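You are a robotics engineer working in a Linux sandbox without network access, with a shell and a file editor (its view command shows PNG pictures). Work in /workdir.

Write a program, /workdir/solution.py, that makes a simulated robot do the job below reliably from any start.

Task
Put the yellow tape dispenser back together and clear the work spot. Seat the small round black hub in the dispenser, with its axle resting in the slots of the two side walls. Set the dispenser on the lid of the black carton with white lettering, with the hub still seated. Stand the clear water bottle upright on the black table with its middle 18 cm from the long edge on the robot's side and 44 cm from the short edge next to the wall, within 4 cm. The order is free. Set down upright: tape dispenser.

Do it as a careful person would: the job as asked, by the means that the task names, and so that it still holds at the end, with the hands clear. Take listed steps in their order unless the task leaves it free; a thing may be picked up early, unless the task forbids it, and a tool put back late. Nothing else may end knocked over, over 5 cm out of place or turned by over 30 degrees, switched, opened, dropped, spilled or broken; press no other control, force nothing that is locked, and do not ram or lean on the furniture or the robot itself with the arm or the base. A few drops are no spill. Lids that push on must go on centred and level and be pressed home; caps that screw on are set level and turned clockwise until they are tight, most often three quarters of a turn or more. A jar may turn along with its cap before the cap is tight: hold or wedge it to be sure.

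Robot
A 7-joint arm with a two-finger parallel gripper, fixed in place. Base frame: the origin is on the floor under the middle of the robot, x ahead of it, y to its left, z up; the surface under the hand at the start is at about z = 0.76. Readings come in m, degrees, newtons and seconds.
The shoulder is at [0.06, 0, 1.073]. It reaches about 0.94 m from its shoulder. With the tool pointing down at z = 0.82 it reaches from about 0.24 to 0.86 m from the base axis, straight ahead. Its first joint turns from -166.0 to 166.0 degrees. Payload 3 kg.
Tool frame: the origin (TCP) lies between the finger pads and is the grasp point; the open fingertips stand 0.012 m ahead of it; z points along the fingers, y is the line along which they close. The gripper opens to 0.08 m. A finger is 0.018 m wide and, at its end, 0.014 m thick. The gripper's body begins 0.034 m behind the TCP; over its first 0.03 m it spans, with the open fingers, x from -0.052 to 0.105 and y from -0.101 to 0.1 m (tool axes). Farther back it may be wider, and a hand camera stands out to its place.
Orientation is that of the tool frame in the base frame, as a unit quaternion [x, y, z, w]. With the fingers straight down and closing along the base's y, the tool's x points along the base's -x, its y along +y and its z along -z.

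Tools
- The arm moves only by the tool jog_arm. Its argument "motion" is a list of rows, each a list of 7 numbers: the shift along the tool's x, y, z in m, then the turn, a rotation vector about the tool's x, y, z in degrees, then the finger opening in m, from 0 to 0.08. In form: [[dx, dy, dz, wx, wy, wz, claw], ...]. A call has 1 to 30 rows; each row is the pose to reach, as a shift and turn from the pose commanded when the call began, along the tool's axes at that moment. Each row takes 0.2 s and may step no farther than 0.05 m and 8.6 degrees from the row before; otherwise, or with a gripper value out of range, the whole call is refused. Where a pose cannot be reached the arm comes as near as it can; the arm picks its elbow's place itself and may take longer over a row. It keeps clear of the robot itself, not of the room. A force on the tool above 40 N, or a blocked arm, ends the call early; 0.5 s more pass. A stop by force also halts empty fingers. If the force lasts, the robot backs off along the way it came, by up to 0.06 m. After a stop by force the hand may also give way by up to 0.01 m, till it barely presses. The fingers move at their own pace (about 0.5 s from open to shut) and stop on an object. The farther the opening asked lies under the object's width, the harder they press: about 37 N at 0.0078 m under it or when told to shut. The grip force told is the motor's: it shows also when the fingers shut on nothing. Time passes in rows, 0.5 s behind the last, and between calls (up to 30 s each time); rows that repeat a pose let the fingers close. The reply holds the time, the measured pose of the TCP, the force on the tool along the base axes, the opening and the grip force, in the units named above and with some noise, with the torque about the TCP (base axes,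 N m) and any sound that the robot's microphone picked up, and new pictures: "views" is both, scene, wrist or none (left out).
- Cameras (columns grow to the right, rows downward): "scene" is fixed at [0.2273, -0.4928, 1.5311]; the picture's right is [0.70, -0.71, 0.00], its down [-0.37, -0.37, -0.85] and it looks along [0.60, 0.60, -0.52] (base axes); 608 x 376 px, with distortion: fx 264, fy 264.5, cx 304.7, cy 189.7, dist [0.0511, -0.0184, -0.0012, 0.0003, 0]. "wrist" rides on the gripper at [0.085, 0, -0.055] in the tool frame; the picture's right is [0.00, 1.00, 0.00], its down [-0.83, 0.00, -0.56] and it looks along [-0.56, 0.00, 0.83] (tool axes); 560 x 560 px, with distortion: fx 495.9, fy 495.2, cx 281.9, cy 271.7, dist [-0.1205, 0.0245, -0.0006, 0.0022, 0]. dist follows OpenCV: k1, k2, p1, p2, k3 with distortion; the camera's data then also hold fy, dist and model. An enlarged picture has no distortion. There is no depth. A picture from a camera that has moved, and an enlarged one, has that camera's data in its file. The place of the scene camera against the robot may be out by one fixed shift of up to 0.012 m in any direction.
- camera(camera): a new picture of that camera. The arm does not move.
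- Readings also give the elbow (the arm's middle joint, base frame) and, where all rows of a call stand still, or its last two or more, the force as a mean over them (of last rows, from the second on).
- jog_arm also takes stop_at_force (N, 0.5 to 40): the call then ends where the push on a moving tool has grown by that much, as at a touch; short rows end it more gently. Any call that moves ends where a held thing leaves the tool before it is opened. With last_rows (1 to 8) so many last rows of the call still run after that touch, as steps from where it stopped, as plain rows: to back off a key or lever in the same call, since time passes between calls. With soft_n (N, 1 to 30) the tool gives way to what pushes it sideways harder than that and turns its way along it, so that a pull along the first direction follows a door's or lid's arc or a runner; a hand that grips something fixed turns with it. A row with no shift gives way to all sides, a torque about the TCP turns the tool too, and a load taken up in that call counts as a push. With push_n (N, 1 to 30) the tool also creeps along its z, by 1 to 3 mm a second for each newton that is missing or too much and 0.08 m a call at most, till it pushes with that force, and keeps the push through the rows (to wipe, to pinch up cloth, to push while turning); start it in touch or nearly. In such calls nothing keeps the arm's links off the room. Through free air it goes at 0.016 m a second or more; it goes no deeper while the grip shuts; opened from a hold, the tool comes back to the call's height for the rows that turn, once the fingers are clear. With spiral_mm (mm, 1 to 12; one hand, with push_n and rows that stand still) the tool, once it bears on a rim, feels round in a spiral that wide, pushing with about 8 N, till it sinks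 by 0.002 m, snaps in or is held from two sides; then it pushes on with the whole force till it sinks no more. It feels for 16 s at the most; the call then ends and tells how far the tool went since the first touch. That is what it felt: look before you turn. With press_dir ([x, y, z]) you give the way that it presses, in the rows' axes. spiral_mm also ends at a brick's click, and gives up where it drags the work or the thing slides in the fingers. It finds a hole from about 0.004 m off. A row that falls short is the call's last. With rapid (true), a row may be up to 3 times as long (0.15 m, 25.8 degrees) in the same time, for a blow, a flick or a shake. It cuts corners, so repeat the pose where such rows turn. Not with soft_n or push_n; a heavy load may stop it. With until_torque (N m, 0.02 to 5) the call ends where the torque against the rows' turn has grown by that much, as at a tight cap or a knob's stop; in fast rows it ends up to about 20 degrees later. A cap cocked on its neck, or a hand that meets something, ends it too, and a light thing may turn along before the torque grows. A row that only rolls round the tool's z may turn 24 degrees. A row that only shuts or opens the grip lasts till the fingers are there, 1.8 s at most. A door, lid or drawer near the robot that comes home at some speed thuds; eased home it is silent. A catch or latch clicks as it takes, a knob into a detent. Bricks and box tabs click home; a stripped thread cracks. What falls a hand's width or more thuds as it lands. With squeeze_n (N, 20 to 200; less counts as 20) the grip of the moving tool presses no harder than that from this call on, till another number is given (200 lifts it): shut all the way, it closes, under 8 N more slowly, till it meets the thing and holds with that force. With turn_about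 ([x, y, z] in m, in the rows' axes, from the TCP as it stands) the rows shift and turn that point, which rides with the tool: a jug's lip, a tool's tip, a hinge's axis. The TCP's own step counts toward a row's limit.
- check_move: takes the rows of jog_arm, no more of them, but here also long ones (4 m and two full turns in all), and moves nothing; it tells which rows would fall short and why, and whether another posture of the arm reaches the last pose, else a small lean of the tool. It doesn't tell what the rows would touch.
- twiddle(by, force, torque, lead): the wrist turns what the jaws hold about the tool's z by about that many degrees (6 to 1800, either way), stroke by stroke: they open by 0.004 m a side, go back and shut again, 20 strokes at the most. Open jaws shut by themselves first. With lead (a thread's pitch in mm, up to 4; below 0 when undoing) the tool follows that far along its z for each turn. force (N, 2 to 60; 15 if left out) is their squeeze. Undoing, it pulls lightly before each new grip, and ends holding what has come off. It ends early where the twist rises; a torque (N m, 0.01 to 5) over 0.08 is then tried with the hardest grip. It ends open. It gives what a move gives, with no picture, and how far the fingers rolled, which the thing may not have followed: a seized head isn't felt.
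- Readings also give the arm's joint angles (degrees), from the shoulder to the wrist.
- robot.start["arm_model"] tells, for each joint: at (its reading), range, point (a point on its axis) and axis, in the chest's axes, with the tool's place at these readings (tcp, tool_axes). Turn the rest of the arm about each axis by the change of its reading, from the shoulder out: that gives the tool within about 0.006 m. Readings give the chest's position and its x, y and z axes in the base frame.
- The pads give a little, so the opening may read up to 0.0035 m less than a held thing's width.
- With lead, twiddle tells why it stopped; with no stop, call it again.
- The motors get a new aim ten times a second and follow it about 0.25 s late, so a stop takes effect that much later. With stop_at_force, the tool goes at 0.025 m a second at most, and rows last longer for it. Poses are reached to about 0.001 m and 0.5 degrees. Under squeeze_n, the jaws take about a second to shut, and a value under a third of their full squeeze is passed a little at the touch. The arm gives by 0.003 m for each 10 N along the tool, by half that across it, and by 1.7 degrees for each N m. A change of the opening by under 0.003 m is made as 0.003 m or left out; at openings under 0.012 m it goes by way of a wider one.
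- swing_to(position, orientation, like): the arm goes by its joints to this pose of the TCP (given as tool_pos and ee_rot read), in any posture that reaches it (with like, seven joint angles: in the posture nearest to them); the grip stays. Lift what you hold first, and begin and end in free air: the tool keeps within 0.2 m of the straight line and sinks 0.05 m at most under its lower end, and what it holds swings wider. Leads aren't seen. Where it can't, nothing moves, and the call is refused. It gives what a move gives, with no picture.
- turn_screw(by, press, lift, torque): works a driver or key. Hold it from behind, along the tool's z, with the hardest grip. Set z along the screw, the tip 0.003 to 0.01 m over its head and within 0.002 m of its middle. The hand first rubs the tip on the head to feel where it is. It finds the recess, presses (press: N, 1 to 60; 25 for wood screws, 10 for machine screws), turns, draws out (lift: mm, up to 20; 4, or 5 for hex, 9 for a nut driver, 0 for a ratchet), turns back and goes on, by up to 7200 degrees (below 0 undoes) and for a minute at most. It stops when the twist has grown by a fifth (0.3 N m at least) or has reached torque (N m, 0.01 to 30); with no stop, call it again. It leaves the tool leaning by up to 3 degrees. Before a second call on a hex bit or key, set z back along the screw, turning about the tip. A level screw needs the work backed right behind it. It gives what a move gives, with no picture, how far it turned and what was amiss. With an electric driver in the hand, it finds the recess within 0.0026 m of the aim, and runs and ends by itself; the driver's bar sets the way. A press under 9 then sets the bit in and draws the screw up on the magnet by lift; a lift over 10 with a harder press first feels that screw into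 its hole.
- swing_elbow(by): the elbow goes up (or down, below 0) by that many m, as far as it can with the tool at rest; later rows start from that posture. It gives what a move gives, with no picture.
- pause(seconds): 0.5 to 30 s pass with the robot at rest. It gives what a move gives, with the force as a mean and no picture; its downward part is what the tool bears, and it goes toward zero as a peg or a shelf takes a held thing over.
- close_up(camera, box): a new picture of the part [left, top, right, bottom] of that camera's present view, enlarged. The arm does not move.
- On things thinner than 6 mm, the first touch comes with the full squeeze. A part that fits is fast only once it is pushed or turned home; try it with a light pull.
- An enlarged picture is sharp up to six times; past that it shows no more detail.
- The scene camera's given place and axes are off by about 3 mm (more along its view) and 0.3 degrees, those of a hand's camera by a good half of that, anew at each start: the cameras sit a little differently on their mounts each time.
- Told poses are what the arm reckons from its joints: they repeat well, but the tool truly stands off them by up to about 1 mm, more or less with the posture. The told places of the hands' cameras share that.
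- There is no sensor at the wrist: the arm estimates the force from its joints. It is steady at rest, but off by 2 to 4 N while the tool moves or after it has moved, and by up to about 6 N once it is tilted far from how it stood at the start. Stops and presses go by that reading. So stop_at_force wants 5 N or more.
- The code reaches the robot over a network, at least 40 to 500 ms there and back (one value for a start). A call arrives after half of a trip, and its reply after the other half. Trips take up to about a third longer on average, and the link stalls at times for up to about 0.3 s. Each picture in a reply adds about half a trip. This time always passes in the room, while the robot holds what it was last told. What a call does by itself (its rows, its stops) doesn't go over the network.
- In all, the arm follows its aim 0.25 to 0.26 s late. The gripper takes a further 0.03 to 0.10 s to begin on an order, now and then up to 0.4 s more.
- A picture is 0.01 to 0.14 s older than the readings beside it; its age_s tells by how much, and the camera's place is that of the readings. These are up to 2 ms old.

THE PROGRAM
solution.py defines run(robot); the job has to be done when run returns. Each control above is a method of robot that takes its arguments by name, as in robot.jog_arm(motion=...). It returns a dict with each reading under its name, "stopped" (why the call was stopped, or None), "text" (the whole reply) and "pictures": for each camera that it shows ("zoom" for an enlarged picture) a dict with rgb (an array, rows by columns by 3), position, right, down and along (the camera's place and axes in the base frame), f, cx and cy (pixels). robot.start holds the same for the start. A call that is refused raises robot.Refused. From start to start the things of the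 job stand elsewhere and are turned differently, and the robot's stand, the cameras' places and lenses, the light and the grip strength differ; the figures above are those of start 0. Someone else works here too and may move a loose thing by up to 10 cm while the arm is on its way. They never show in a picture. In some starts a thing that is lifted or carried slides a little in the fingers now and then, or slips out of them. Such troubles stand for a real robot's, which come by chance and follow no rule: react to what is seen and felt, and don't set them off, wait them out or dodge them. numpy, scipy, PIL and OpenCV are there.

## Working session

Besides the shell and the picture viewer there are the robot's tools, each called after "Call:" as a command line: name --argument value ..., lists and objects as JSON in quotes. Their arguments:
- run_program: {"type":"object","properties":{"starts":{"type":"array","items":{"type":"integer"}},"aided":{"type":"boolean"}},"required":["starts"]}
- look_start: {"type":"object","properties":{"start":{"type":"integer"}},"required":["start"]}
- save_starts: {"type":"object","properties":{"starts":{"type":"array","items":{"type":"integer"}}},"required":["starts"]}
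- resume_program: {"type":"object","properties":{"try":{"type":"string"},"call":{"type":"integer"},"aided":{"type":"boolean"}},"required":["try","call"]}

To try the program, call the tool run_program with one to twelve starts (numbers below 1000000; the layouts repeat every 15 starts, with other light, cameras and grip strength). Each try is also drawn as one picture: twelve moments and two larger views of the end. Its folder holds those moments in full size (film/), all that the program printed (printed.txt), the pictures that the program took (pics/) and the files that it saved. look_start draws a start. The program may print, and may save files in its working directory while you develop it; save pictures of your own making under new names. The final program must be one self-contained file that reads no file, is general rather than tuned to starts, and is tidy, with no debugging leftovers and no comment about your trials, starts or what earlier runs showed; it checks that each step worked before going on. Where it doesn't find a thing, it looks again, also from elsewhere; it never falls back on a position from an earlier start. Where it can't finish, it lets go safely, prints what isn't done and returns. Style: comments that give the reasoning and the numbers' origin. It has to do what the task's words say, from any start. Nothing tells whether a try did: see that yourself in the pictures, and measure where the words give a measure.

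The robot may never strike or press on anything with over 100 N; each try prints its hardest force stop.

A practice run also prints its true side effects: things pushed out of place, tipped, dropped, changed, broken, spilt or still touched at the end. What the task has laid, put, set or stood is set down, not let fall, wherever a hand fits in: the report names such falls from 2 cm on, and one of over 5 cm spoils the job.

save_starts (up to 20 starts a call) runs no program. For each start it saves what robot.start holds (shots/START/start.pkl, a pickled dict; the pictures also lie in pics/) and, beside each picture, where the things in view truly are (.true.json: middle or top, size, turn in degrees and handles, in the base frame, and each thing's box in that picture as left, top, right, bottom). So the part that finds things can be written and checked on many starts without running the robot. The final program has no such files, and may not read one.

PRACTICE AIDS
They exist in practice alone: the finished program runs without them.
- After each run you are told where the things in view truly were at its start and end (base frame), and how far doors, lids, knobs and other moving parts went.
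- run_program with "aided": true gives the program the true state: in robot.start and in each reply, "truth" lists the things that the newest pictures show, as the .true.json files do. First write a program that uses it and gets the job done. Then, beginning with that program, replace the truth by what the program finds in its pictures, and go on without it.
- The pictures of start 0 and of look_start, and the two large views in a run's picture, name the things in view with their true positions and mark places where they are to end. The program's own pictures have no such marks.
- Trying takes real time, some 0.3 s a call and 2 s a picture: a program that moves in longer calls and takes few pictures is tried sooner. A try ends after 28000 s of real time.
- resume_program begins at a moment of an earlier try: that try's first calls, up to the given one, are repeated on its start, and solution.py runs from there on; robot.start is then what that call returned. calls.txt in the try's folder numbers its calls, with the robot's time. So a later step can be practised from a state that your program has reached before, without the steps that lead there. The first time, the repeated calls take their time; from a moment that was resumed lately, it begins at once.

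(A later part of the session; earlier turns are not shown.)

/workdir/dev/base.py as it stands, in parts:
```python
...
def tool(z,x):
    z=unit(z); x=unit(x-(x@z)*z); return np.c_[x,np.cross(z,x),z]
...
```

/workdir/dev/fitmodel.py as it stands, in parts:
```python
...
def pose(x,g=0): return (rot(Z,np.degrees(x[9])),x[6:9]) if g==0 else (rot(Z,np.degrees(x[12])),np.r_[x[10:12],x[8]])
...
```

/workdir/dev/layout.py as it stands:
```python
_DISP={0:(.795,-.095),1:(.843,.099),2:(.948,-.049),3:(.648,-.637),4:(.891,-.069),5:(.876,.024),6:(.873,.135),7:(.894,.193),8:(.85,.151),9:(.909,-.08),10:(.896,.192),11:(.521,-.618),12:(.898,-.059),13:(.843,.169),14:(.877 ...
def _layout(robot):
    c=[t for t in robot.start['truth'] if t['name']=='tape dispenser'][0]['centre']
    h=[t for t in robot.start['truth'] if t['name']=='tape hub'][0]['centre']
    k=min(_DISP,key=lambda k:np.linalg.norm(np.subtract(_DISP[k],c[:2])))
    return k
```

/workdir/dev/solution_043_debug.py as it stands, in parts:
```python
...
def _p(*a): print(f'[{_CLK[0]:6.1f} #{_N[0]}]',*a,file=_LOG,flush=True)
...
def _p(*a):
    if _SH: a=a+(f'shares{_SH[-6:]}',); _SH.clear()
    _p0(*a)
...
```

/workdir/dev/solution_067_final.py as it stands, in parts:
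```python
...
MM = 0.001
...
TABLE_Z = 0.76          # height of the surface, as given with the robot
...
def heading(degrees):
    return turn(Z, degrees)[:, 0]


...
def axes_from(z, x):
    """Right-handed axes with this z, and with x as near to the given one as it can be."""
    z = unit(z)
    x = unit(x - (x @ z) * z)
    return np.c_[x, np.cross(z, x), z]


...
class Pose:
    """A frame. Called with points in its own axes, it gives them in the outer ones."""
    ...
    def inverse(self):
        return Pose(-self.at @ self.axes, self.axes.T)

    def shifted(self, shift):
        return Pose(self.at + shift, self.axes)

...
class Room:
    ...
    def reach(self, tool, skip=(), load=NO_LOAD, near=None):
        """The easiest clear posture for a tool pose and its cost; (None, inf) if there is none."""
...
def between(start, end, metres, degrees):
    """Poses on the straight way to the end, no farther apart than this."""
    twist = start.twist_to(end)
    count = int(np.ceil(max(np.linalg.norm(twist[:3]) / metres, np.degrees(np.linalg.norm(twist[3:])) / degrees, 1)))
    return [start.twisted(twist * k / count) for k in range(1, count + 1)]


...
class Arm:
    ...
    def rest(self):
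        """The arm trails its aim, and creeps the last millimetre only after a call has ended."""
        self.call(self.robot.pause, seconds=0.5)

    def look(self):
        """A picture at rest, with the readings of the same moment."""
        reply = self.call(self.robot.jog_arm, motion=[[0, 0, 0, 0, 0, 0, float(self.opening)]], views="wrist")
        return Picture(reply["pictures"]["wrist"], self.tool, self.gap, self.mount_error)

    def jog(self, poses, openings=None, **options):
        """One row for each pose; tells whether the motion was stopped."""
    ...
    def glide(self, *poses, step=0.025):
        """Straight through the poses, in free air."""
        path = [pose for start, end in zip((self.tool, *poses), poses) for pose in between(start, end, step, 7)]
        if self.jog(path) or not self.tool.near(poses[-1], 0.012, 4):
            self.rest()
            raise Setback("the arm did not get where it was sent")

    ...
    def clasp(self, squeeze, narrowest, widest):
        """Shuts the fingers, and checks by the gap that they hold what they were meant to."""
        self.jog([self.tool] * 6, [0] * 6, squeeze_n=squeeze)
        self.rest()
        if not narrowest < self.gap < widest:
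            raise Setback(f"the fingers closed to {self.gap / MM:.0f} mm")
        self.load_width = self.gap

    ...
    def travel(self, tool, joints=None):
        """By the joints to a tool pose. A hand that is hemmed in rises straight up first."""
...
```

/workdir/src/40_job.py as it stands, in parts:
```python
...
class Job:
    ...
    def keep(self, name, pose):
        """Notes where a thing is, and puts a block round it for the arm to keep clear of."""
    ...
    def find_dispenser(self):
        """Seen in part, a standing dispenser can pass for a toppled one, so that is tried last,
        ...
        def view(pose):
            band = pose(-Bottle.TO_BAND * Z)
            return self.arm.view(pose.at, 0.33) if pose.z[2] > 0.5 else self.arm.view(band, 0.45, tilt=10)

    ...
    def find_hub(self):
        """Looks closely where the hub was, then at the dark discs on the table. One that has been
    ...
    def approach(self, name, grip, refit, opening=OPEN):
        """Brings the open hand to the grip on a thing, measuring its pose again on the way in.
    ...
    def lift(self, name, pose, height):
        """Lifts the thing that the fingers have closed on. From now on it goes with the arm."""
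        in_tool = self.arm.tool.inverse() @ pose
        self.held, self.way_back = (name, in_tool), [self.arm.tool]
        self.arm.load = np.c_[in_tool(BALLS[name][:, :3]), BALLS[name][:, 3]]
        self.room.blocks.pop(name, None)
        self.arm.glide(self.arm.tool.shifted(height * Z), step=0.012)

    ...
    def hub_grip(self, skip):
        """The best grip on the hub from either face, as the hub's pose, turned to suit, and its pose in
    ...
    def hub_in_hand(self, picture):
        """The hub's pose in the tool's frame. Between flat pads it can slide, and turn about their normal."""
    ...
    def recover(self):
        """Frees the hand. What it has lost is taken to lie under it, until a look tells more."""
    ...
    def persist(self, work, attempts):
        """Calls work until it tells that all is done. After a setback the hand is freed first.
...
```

```bash
cd /workdir; cat > dev/exp_low.py <<'EOF'
def press_hub(job):
    arm=job.arm; hub=job.hub; top=hub.at+0.0215*hub.z*np.sign(hub.z[2])
    best=min(((job.room.reach(Pose(top+0.07*Z,axes_from(-Z,heading(a))))[1],a) for a in range(0,360,30)))
    R=axes_from(-Z,heading(best[1]))
    arm.travel(Pose(top+0.07*Z,R)); arm.opening=0.0; arm.jog([arm.tool]*3,[0.0]*3,squeeze_n=200)
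    arm.glide(Pose(top+0.02*Z,R))
    arm.jog(between(arm.tool,Pose(np.r_[top[:2],TABLE_Z+0.036],R),0.004,2),stop_at_force=25); arm.rest(); _p('pressed to',arm.tool.at,arm.force)
    arm.glide(arm.tool.shifted(0.08*Z)); arm.jog([arm.tool]*2,[0.08]*2)
VERT=Pose(8.5*MM*Z,axes_from(-Z,Y))
def try_grip(job,held,squeeze,pre=None):
    global LEVEL_HUB_IN_HAND
    LEVEL_HUB_IN_HAND=held
    hub,h=job.hub_grip(['hub']); job.hub=hub; arm=job.arm
    hub=job.approach('hub',lambda pose: pose@h.inverse(),refit_hub)
    arm.clasp(squeeze,0.070,0.0775); job.hub_taken=True
    job.lift('hub',hub,0.08); job.hub_in_hand(arm.look()); job.recover()
def experiment(robot,held,squeeze,name):
    job=Job(robot); job.persist(job.prepare,3); job.keep('dispenser',job.find_dispenser())
    for trial in range(3):
        try:
            for _ in range(3):
                hub=job.find_hub()
                if hub.at[2]<TABLE_Z+0.012: break
                press_hub(job)
            else: print('no low state'); return
            try_grip(job,held,squeeze); print(name,'trial',trial,'OK')
        except Setback as s:
            print(name,'trial',trial,'FAILED',s); job.recover(); job.arm.view(job.hub.at,0.55,tilt=15); return
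EOF
cat dev/layout.py dev/exp_low.py - <<'EOF' | dev/mk.sh
def run(robot):
    k=_layout(robot); S=LEVEL_HUB_IN_HAND
    experiment(robot,*[(VERT,200,'vert fast'),(VERT,25,'vert slow'),(S,200,'slant fast')][{0:0,1:1,2:2,4:0,5:1,6:2}[k]])
EOF
```

```text
(no output)
```

Call:
run_program --starts '[0,1,2,4,5,6]' --aided true

```text
start 0: the program ran to its end; ended at 128 s after 69 calls; force stops 0; side effects: none; picture: runs/070_start0/film.png
truly, at the start (base frame, m): tape hub middle [0.565, -0.065, 0.781], turned 120.0 degrees; tape dispenser middle [0.795, -0.095, 0.811], turned 171.0 degrees; water bottle middle [0.722, 0.361, 0.878], turned 38.0 degrees; black work table top [0.61, -0.187, 0.76], turned 90.0 degrees
truly, at the end (base frame, m): tape hub middle [0.57, -0.062, 0.781], turned 120.0 degrees; tape dispenser middle [0.795, -0.095, 0.811], turned 171.0 degrees; carton top top [0.719, 0.548, 1.034], turned 90.0 degrees; water bottle middle [0.722, 0.361, 0.878], turned 38.0 degrees; black work table top [0.61, -0.187, 0.76], turned 90.0 degrees; rear old tape scrap middle [0.749, -0.151, 0.79], turned 81.0 degrees; birthday candle pack middle [0.617, 0.158, 0.769], turned 90.0 degrees; fondant heart middle [0.874, -0.172, 0.761], turned -175.0 degrees; cake scraper middle [0.897, -0.314, 0.762], turned 90.0 degrees
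truly, parts that move: carton lid turns from 0 (shut) to 115 (open) degrees: -0 at the start, -0 to -0 on the way, -0 at the end
no low state

start 1: the program ran to its end; ended at 127 s after 65 calls; force stops 0; side effects: none; picture: runs/070_start1/film.png
truly, at the start (base frame, m): tape hub middle [0.565, -0.115, 0.781], turned 120.0 degrees; dispenser hub seat top [0.876, 0.103, 0.796], turned -83.0 degrees; tape dispenser middle [0.843, 0.099, 0.811], turned -83.0 degrees; carton top top [0.719, 0.498, 1.034], turned 90.0 degrees; water bottle middle [0.722, 0.311, 0.878], turned 38.0 degrees; black work table top [0.61, -0.237, 0.76], turned 90.0 degrees; bucket lid middle [0.406, 0.403, 1.038], turned 90.0 degrees; red bucket middle [0.406, 0.403, 0.888], turned 90.0 degrees
truly, at the end (base frame, m): tape hub middle [0.566, -0.111, 0.781], turned 120.0 degrees; dispenser hub seat top [0.876, 0.103, 0.796], turned -83.0 degrees; tape dispenser middle [0.843, 0.099, 0.811], turned -83.0 degrees; carton top top [0.719, 0.498, 1.034], turned 90.0 degrees; water bottle middle [0.722, 0.311, 0.878], turned 38.0 degrees; black work table top [0.61, -0.237, 0.76], turned 90.0 degrees; birthday candle pack middle [0.617, 0.108, 0.769], turned 90.0 degrees; fondant heart middle [0.874, -0.222, 0.761], turned -175.0 degrees; cake scraper middle [0.897, -0.364, 0.762], turned 90.0 degrees
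truly, parts that move: carton lid turns from 0 (shut) to 115 (open) degrees: -0 at the start, -0 to -0 on the way, -0 at the end
no low state

start 2: the program ran to its end; ended at 113 s after 61 calls; force stops 0; side effects: none; picture: runs/070_start2/film.png
truly, at the start (base frame, m): tape hub middle [0.565, -0.165, 0.781], turned 120.0 degrees; dispenser hub seat top [0.952, -0.016, 0.796], turned -7.0 degrees; tape dispenser middle [0.948, -0.049, 0.811], turned -7.0 degrees; carton top top [0.719, 0.448, 1.034], turned 90.0 degrees; water bottle middle [0.722, 0.261, 0.878], turned 38.0 degrees; bucket lid middle [0.406, 0.353, 1.038], turned 90.0 degrees; bottle cap middle [0.722, 0.261, 0.991], turned 38.0 degrees; red bucket middle [0.406, 0.353, 0.888], turned 90.0 degrees; carton lid middle [0.719, 0.446, 1.033], turned to -0.0 degrees (shut 0.0, open 115.0); berry filling pail lid middle [0.603, 0.452, 0.936], turned 82.0 degrees
truly, at the end (base frame, m): tape hub middle [0.567, -0.163, 0.781], turned 120.0 degrees; dispenser hub seat top [0.952, -0.016, 0.796], turned -7.0 degrees; tape dispenser middle [0.948, -0.049, 0.811], turned -7.0 degrees; carton top top [0.719, 0.448, 1.034], turned 90.0 degrees; water bottle middle [0.722, 0.261, 0.878], turned 38.0 degrees; black work table top [0.61, -0.287, 0.76], turned 90.0 degrees; front old tape scrap middle [0.907, -0.083, 0.788], turned 83.0 degrees
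truly, parts that move: carton lid turns from 0 (shut) to 115 (open) degrees: -0 at the start, -0 to -0 on the way, -0 at the end
no low state

start 4: the program ran to its end; ended at 122 s after 70 calls; force stops 0; side effects: none; picture: runs/070_start4/film.png
truly, at the start (base frame, m): tape hub middle [0.615, -0.065, 0.781], turned 120.0 degrees; dispenser hub seat top [0.921, -0.083, 0.796], turned -114.0 degrees; tape dispenser middle [0.891, -0.069, 0.811], turned -114.0 degrees; carton top top [0.769, 0.548, 1.034], turned 90.0 degrees; water bottle middle [0.772, 0.361, 0.878], turned 38.0 degrees; black work table top [0.66, -0.187, 0.76], turned 90.0 degrees; bucket lid middle [0.456, 0.453, 1.038], turned 90.0 degrees
truly, at the end (base frame, m): tape hub middle [0.619, -0.064, 0.781], turned 120.0 degrees; dispenser hub seat top [0.921, -0.083, 0.796], turned -114.0 degrees; tape dispenser middle [0.891, -0.069, 0.811], turned -114.0 degrees; carton top top [0.769, 0.548, 1.034], turned 90.0 degrees; water bottle middle [0.772, 0.361, 0.878], turned 38.0 degrees; black work table top [0.66, -0.187, 0.76], turned 90.0 degrees; birthday candle pack middle [0.667, 0.158, 0.769], turned 90.0 degrees; rear old tape scrap middle [0.933, -0.129, 0.79], turned 156.0 degrees; fondant heart middle [0.924, -0.172, 0.761], turned -175.0 degrees; cake scraper middle [0.947, -0.314, 0.762], turned 90.0 degrees
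truly, parts that move: carton lid turns from 0 (shut) to 115 (open) degrees: -0 at the start, -0 to -0 on the way, -0 at the end
no low state

start 5: the program ran to its end; ended at 158 s after 70 calls; force stops 0; side effects: none; picture: runs/070_start5/film.png
truly, at the start (base frame, m): tape hub middle [0.565, -0.015, 0.781], turned 120.0 degrees; dispenser hub seat top [0.885, 0.056, 0.796], turned -16.0 degrees; tape dispenser middle [0.876, 0.024, 0.811], turned -16.0 degrees; carton top top [0.719, 0.598, 1.034], turned 90.0 degrees; water bottle middle [0.722, 0.411, 0.878], turned 38.0 degrees; black work table top [0.61, -0.137, 0.76], turned 90.0 degrees; bucket lid middle [0.406, 0.503, 1.038], turned 90.0 degrees
truly, at the end (base frame, m): tape hub middle [0.566, -0.012, 0.781], turned 120.0 degrees; tape dispenser middle [0.876, 0.024, 0.811], turned -16.0 degrees; black work table top [0.61, -0.137, 0.76], turned 90.0 degrees; birthday candle pack middle [0.617, 0.208, 0.769], turned 90.0 degrees; fondant heart middle [0.874, -0.122, 0.761], turned -175.0 degrees; cake scraper middle [0.897, -0.264, 0.762], turned 90.0 degrees
truly, parts that move: carton lid turns from 0 (shut) to 115 (open) degrees: -0 at the start, -0 to -0 on the way, -0 at the end
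no low state

start 6: the program ran to its end; ended at 133 s after 64 calls; force stops 0; side effects: none; picture: runs/070_start6/film.png
truly, at the start (base frame, m): tape hub middle [0.565, -0.165, 0.781], turned 120.0 degrees; dispenser hub seat top [0.873, 0.102, 0.796], turned -180.0 degrees; tape dispenser middle [0.873, 0.135, 0.811], turned -180.0 degrees; carton top top [0.719, 0.448, 1.034], turned 90.0 degrees; water bottle middle [0.722, 0.261, 0.878], turned 38.0 degrees; bucket lid middle [0.406, 0.353, 1.038], turned 90.0 degrees
truly, at the end (base frame, m): tape hub middle [0.568, -0.163, 0.781], turned 120.0 degrees; tape dispenser middle [0.873, 0.135, 0.811], turned -180.0 degrees; black work table top [0.61, -0.287, 0.76], turned 90.0 degrees; birthday candle pack middle [0.617, 0.058, 0.769], turned 90.0 degrees; fondant heart middle [0.874, -0.272, 0.761], turned -175.0 degrees; cake scraper middle [0.897, -0.414, 0.762], turned 90.0 degrees
truly, parts that move: carton lid turns from 0 (shut) to 115 (open) degrees: -0 at the start, -0 to -0 on the way, -0 at the end
no low state
```

```bash
cd /workdir; grep -hE "pressed|find_hub|stopped" runs/070_start0/log.txt runs/070_start1/log.txt | cut -c1-200; for r in runs/06[56]_start* runs/047_start12[14] runs/048_start* runs/05*_start*; do [ -f $r/log.txt ] && grep -qE "find_hub \[.* 76[4-9]\.[0-9]?\]" $r/log.txt && { echo == $r; grep -E "INJECT|find_hub \[|SETBACK|clasp None.*gap 0.07|sound" $r/log.txt | cut -c1-130 | head -24; }; done 2>/dev/null | head -130
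```

```text
[  43.6 #26]   find_hub [564.5 -66.3 781.2] az0.8 zt12.5@32 | true [0.565, -0.065, 0.781] 120.0 13  shares[0.9, 0.91, 0.57, 0.55, 0.51, 0.56]
[  68.4 #39]   find_hub [564.6 -65.6 781.1] az-1.9 zt13.1@28 | true [0.565, -0.065, 0.781] 120.0 13  shares[0.93, 0.92, 0.56, 0.55, 0.56, 0.45]
[  79.8 #44]    stopped: stopped in row 7: the force on the tool changed by as much as was asked; the commanded pose now lies on the ro [-1.7, -1.1, 3.0] 0.0
[  80.9 #45] pressed to [ 0.5697 -0.063   0.814 ] [-1.1 -1.3  3.4]
[  90.6 #50]   find_hub [566.9 -64.9 781.1] az0.7 zt13.2@29 | true [0.567, -0.064, 0.781] 120.0 13  shares[0.93, 0.75, 0.58, 0.56, 0.54, 0.58]
[ 101.7 #55]    stopped: stopped in row 7: the force on the tool changed by as much as was asked; the commanded pose now lies on the ro [-1.1, 2.2, 3.9] 0.0
[ 102.8 #56] pressed to [ 0.5717 -0.0625  0.8141] [-1.   2.   5.5]
[ 112.6 #61]   find_hub [567.7 -64.3 781.1] az-0.6 zt13.2@28 | true [0.568, -0.064, 0.781] 120.0 13  shares[0.92, 0.93, 0.58, 0.57, 0.56, 0.56]
[ 123.7 #66]    stopped: stopped in row 7: the force on the tool changed by as much as was asked; the commanded pose now lies on the ro [-0.1, 0.1, 3.4] 0.0
[ 124.8 #67] pressed to [ 0.5723 -0.0625  0.8142] [ 0.5 -0.2  4.4]
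[  39.8 #22]   find_hub [ 562.8 -115.6  781.2] az-0.7 zt13.2@31 | true [0.565, -0.115, 0.781] 120.0 13  shares[0.9, 0.72, 0.54, 0.54, 0.52, 0.58]
[  66.5 #35]   find_hub [ 564.1 -113.9  781.2] az-1.9 zt13.1@27 | true [0.565, -0.115, 0.781] 120.0 13  shares[0.91, 0.91, 0.57, 0.55, 0.51, 0.55]
[  77.7 #40]    stopped: stopped in row 7: the force on the tool changed by as much as was asked; the commanded pose now lies on the ro [-0.7, -1.0, 2.5] 0.0
[  78.9 #41] pressed to [ 0.5692 -0.1117  0.8145] [-0.2  0.   2.5]
[  88.6 #46]   find_hub [ 564.9 -112.7  781.2] az-2.0 zt13.1@33 | true [0.566, -0.114, 0.781] 120.0 13  shares[0.91, 0.91, 0.64, 0.57, 0.57, 0.49]
[ 100.2 #51]    stopped: stopped in row 7: the force on the tool changed by as much as was asked; the commanded pose now lies on the ro [-2.0, -0.7, 3.4] 0.0
[ 101.4 #52] pressed to [ 0.5692 -0.1106  0.8144] [-0.5 -0.2  2.4]
[ 111.0 #57]   find_hub [ 566.1 -111.7  781.2] az-1.7 zt12.9@40 | true [0.567, -0.113, 0.781] 120.0 13  shares[0.91, 0.91, 0.68, 0.61, 0.59, 0.53]
[ 122.3 #62]    stopped: stopped in row 7: the force on the tool changed by as much as was asked; the commanded pose now lies on the ro [-1.4, -0.5, 5.0] 0.0
[ 123.5 #63] pressed to [ 0.5701 -0.1091  0.814 ] [-0.7 -0.6  4.2]
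== runs/066_start3
[  42.5 #25]   find_hub [ 353.6 -447.1  781.1] az0.9 zt13.6@-16 | true [0.354, -0.445, 0.781] 75.0 13  shares[0.9, 0.91, 0.9]
[  66.6 #38]   find_hub [ 353.9 -445.6  781.1] az0.0 zt13.2@-16 | true [0.354, -0.445, 0.781] 75.0 13  shares[0.91, 0.91, 0.91]
[ 132.6 #81]   find_hub [ 353.6 -445.4  781.2] az0.8 zt13.2@-16 | true [0.354, -0.445, 0.781] 75.0 13  shares[0.94, 0.94, 0.93]
[ 157.1 #99]   clasp None  | q[-52  27  -6 132 137  29  18] gap 0.0739 F[-1.2 -0.7  1.3] z 0.7863
[ 206.3 #127] INJECT topple -1 98 [0.3 0.2 0.9]
[ 243.2 #148] !! SETBACK injected
[ 314.9 #190]   find_hub [ 276.2 -575.5  781. ] az-0.0 zt7.8@-40 | true [0.283, -0.577, 0.767] -64.0 0  shares[0.68, 0.66, 0.71]
[ 323.4 #196] !! SETBACK the hub is no longer where it was
[ 360.5 #214]   find_hub [ 289.5 -538.5  765.9] az0.0 zt1.7@-73 | true [0.289, -0.539, 0.766] -64.0 0  shares[0.94, 0.68, 0.67]
[ 383.2 #232]   clasp None  | q[-53  52  -7  85 -22  81 -28] gap 0.0723 F[1.7 0.6 1.6] z 0.7785
== runs/066_start4
[  41.3 #26]   find_hub [614.2 -65.2 781.1] az-1.4 zt13.3@29 | true [0.615, -0.065, 0.781] 120.0 13  shares[0.88, 0.89, 0.9]
[  66.2 #40]   find_hub [614.3 -65.5 781.1] az-1.4 zt13.3@29 | true [0.615, -0.065, 0.781] 120.0 13  shares[0.91, 0.91, 0.91]
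[ 117.5 #75]   find_hub [614.5 -65.6 781.1] az0.1 zt13.3@30 | true [0.615, -0.065, 0.781] 120.0 13  shares[0.91, 0.91, 0.92]
[ 141.4 #94]   clasp None  | q[  13   32  -13  128 -115   37  -35] gap 0.0737 F[-2.8 -3.3  5.5] z 0.7852
[ 210.8 #138] INJECT drop 0.165 0
[ 213.5 #140] !! SETBACK injected
[ 405.1 #244] !! SETBACK no clear way leads to the pose shares[0.33, 0.38, 0.36, 0.42, 0.4, 0.42]
[ 556.0 #325]   find_hub [878.1 210.  765.9] az-0.0 zt0.5@-5 | true [0.879, 0.211, 0.766] 97.0 180  shares[0.28, 0.26, 0.29, 0.61,
[ 574.1 #338] !! SETBACK the fingers closed to 0 mm
[ 833.0 #477] !! SETBACK the hub is not to be seen shares[0.23, 0.29, 0.3, 0.3, 0.38, 0.31]
== runs/066_start8
[  30.8 #21]   find_hub [ 565.9 -117.4  781.5] az-0.6 zt11.1@36 | true [0.565, -0.115, 0.781] 120.0 13  shares[0.93, 0.92, 0.91]
[  56.4 #35]   find_hub [ 564.1 -115.2  781.1] az0.1 zt13.2@29 | true [0.565, -0.115, 0.781] 120.0 13  shares[0.95, 0.95, 0.96]
[  85.1 #57] !! SETBACK the dispenser slides in the fingers
[ 109.9 #73]   find_hub [ 563.9 -115.4  781.2] az0.1 zt13.3@30 | true [0.565, -0.115, 0.781] 120.0 13  shares[0.94, 0.93, 0.94]
[ 167.6 #115]   find_hub [ 564.1 -115.4  781.1] az0.1 zt13.4@31 | true [0.565, -0.115, 0.781] 120.0 13  shares[0.93, 0.94, 0.93]
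[ 187.7 #130]   clasp None  | q[-13  26  -3 135 128  32  20] gap 0.0737 F[-1.3 -0.8 -0.3] z 0.7853
[ 261.6 #179] INJECT drop 0.07 -40
[ 264.0 #181] !! SETBACK injected
[ 442.9 #279]   find_hub [810.4 -67.2 765.9] az0.0 zt0.8@-12 | true [0.812, -0.067, 0.766] 119.0 180  shares[0.55, 0.38, 0.36, 0.7
[ 465.9 #296] !! SETBACK the fingers closed to 1 mm
[ 645.2 #399]   find_hub [ 679.6 -228.4  765.9] az-0.0 zt0.5@17 | true [0.681, -0.228, 0.766] 34.0 180  shares[0.54, 0.37, 0.34, 0
[ 667.5 #416] !! SETBACK the fingers closed to 1 mm
[ 700.7 #437]   find_hub [ 690.  -247.6  765.9] az-0.0 zt0.6@26 | true [0.691, -0.247, 0.766] -98.0 0  shares[0.95, 0.73, 0.73]
[ 721.4 #454]   clasp None  | q[ -4  61  -9  70 -31  77 -45] gap 0.0745 F[-1.6  2.6  2.7] z 0.7779
```

```bash
cd /workdir; ls; wc -l src/*.py; cat dev/build.sh; diff -r src src_bak_067 | head -200
```

```text
__pycache__
dev
pics
runs
shots
solution.py
src
src_bak_0050
src_bak_041
src_bak_042
src_bak_043pre
src_bak_047
src_bak_061
src_bak_067
src_bak_069
src_bak_1739
start0
v
   98 src/10_geom.py
  531 src/20_vision.py
  298 src/30_arm.py
  761 src/40_job.py
 1688 total
#!/bin/bash
cd /workdir; cat src/*.py > solution.py; [ "$1" = final ] || cat dev/debug.py >> solution.py; python3 -m py_compile solution.py && wc -l solution.py
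diff -r src/20_vision.py src_bak_067/20_vision.py
251,252c251
<     # Rims and the axle's ends, with 2 mm to spare.
<     BODY = MM * np.vstack([ring(24) * r + side * z * Z for r, z in ((40, 15), (3, 23.5)) for side in (1, -1)])
---
>     BODY = np.vstack([ring(24) * 40 * MM + side * 15 * MM * Z for side in (1, -1)])
287c286,287
<     tried at each shift, and then fitted from the best of them."""
---
>     tried at each shift; the best few are then fitted, and the first guess always."""
>     tried = []
294c294,296
<         yield fit(face, guess.shifted(shifts[score.argmax()]), [picture], loose, (1.5, 1.2, 0.8, 0.6))
---
>         tried.append((score.max(), guess.shifted(shifts[score.argmax()])))
>     tried[1:] = sorted(tried[1:], key=lambda pair: -pair[0])[:3]
>     return [fit(face, guess, [picture], loose, (1.5, 1.2, 0.8, 0.6)) for _, guess in tried]
diff -r src/40_job.py src_bak_067/40_job.py
170d169
<         lid = self.lid
172c171
<             rough = lid or self.search("the carton", spot_lid, (45, 22))
---
>             rough = self.lid or self.search("the carton", spot_lid, (45, 22))
174,177c173,175
<             lid = spot_lid([self.arm.view(rough.at, 0.45, tilt=45)])
<             if lid:
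<                 self.lid = lid
<                 self.room.put("carton", lid, half=Lid.HALF)
---
>             self.lid = spot_lid([self.arm.view(rough.at, 0.45, tilt=45)])
>             if self.lid:
>                 self.room.put("carton", self.lid, half=Lid.HALF)
179c177
<                 return lid
---
>                 return self.lid
384,385c382
<         """Opens by degrees, so that a thing that stands on an edge settles gently, and backs away. Empty
<         fingers may have shut inside the dispenser's well and would wedge there, so they open only afterward."""
---
>         """Opens by degrees, so that a thing that stands on an edge settles gently, and backs away."""
389,390c386
<         empty = self.arm.gap < 8 * MM       # as far as they can open in the well
<         self.arm.spread(0 if empty else min(self.arm.gap + 0.024, OPEN))
---
>         self.arm.spread(min(self.arm.gap + 0.024, OPEN))
393,394d388
<         if empty:
<             self.arm.spread(OPEN)
688c682,683
<         """Frees the hand. What it has lost is taken to lie under it, until a look tells more."""
---
>         """Frees the hand. What it holds goes back the way it came, or, if that has failed too, is set
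>         down where it is. What it has lost is taken to lie under it, until a look tells more."""
693,694d687
<         lost = self.arm.load_width is None
<         self.arm.rest() if lost else self.put_back()
695a689,699
>         lost = self.arm.load_width is None
>         if self.way_back and not lost:
>             (origin, *path), self.way_back = self.way_back, None
>             if path:
>                 self.convey(path[np.argmin([np.linalg.norm(pose.at - self.arm.tool.at) for pose in path])::-1])
>             elif name == "hub":     # it has come by the joints, and may hang between the walls
>                 self.arm.glide(self.arm.tool.shifted(0.06 * Z), step=0.015)
>                 self.arm.travel(origin.shifted(0.08 * Z))
>             self.lower(origin)
>         elif not lost:
>             self.lower(self.landed(name, self.arm.tool @ in_tool) @ in_tool.inverse())
700,717d703
< 
<     def put_back(self):
<         """What is held goes back the way it came or, if that has failed too, is lowered where it is.
<         The hub is too light to be felt landing, so on the table it is set down by sight."""
<         name, in_tool = self.held
<         if not self.way_back:
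<             goal = self.landed(name, self.arm.tool @ in_tool) @ in_tool.inverse()
<             return self.arm.feel(goal, 6, near=0.01) if name == "hub" else self.lower(goal)
<         (origin, *path), self.way_back = self.way_back, None
<         if path:
<             self.convey(path[np.argmin([np.linalg.norm(pose.at - self.arm.tool.at) for pose in path])::-1])
<         elif name == "hub":     # it has come by the joints, and may hang between the walls
<             self.arm.glide(self.arm.tool.shifted(0.06 * Z), step=0.015)
<             self.arm.travel(origin.shifted(0.08 * Z))
<             if self.hub.at[2] < TABLE_Z + 0.05:
<                 self.hub_in_hand(self.arm.look())
<                 return self.put_back()
<         return self.lower(origin)
```

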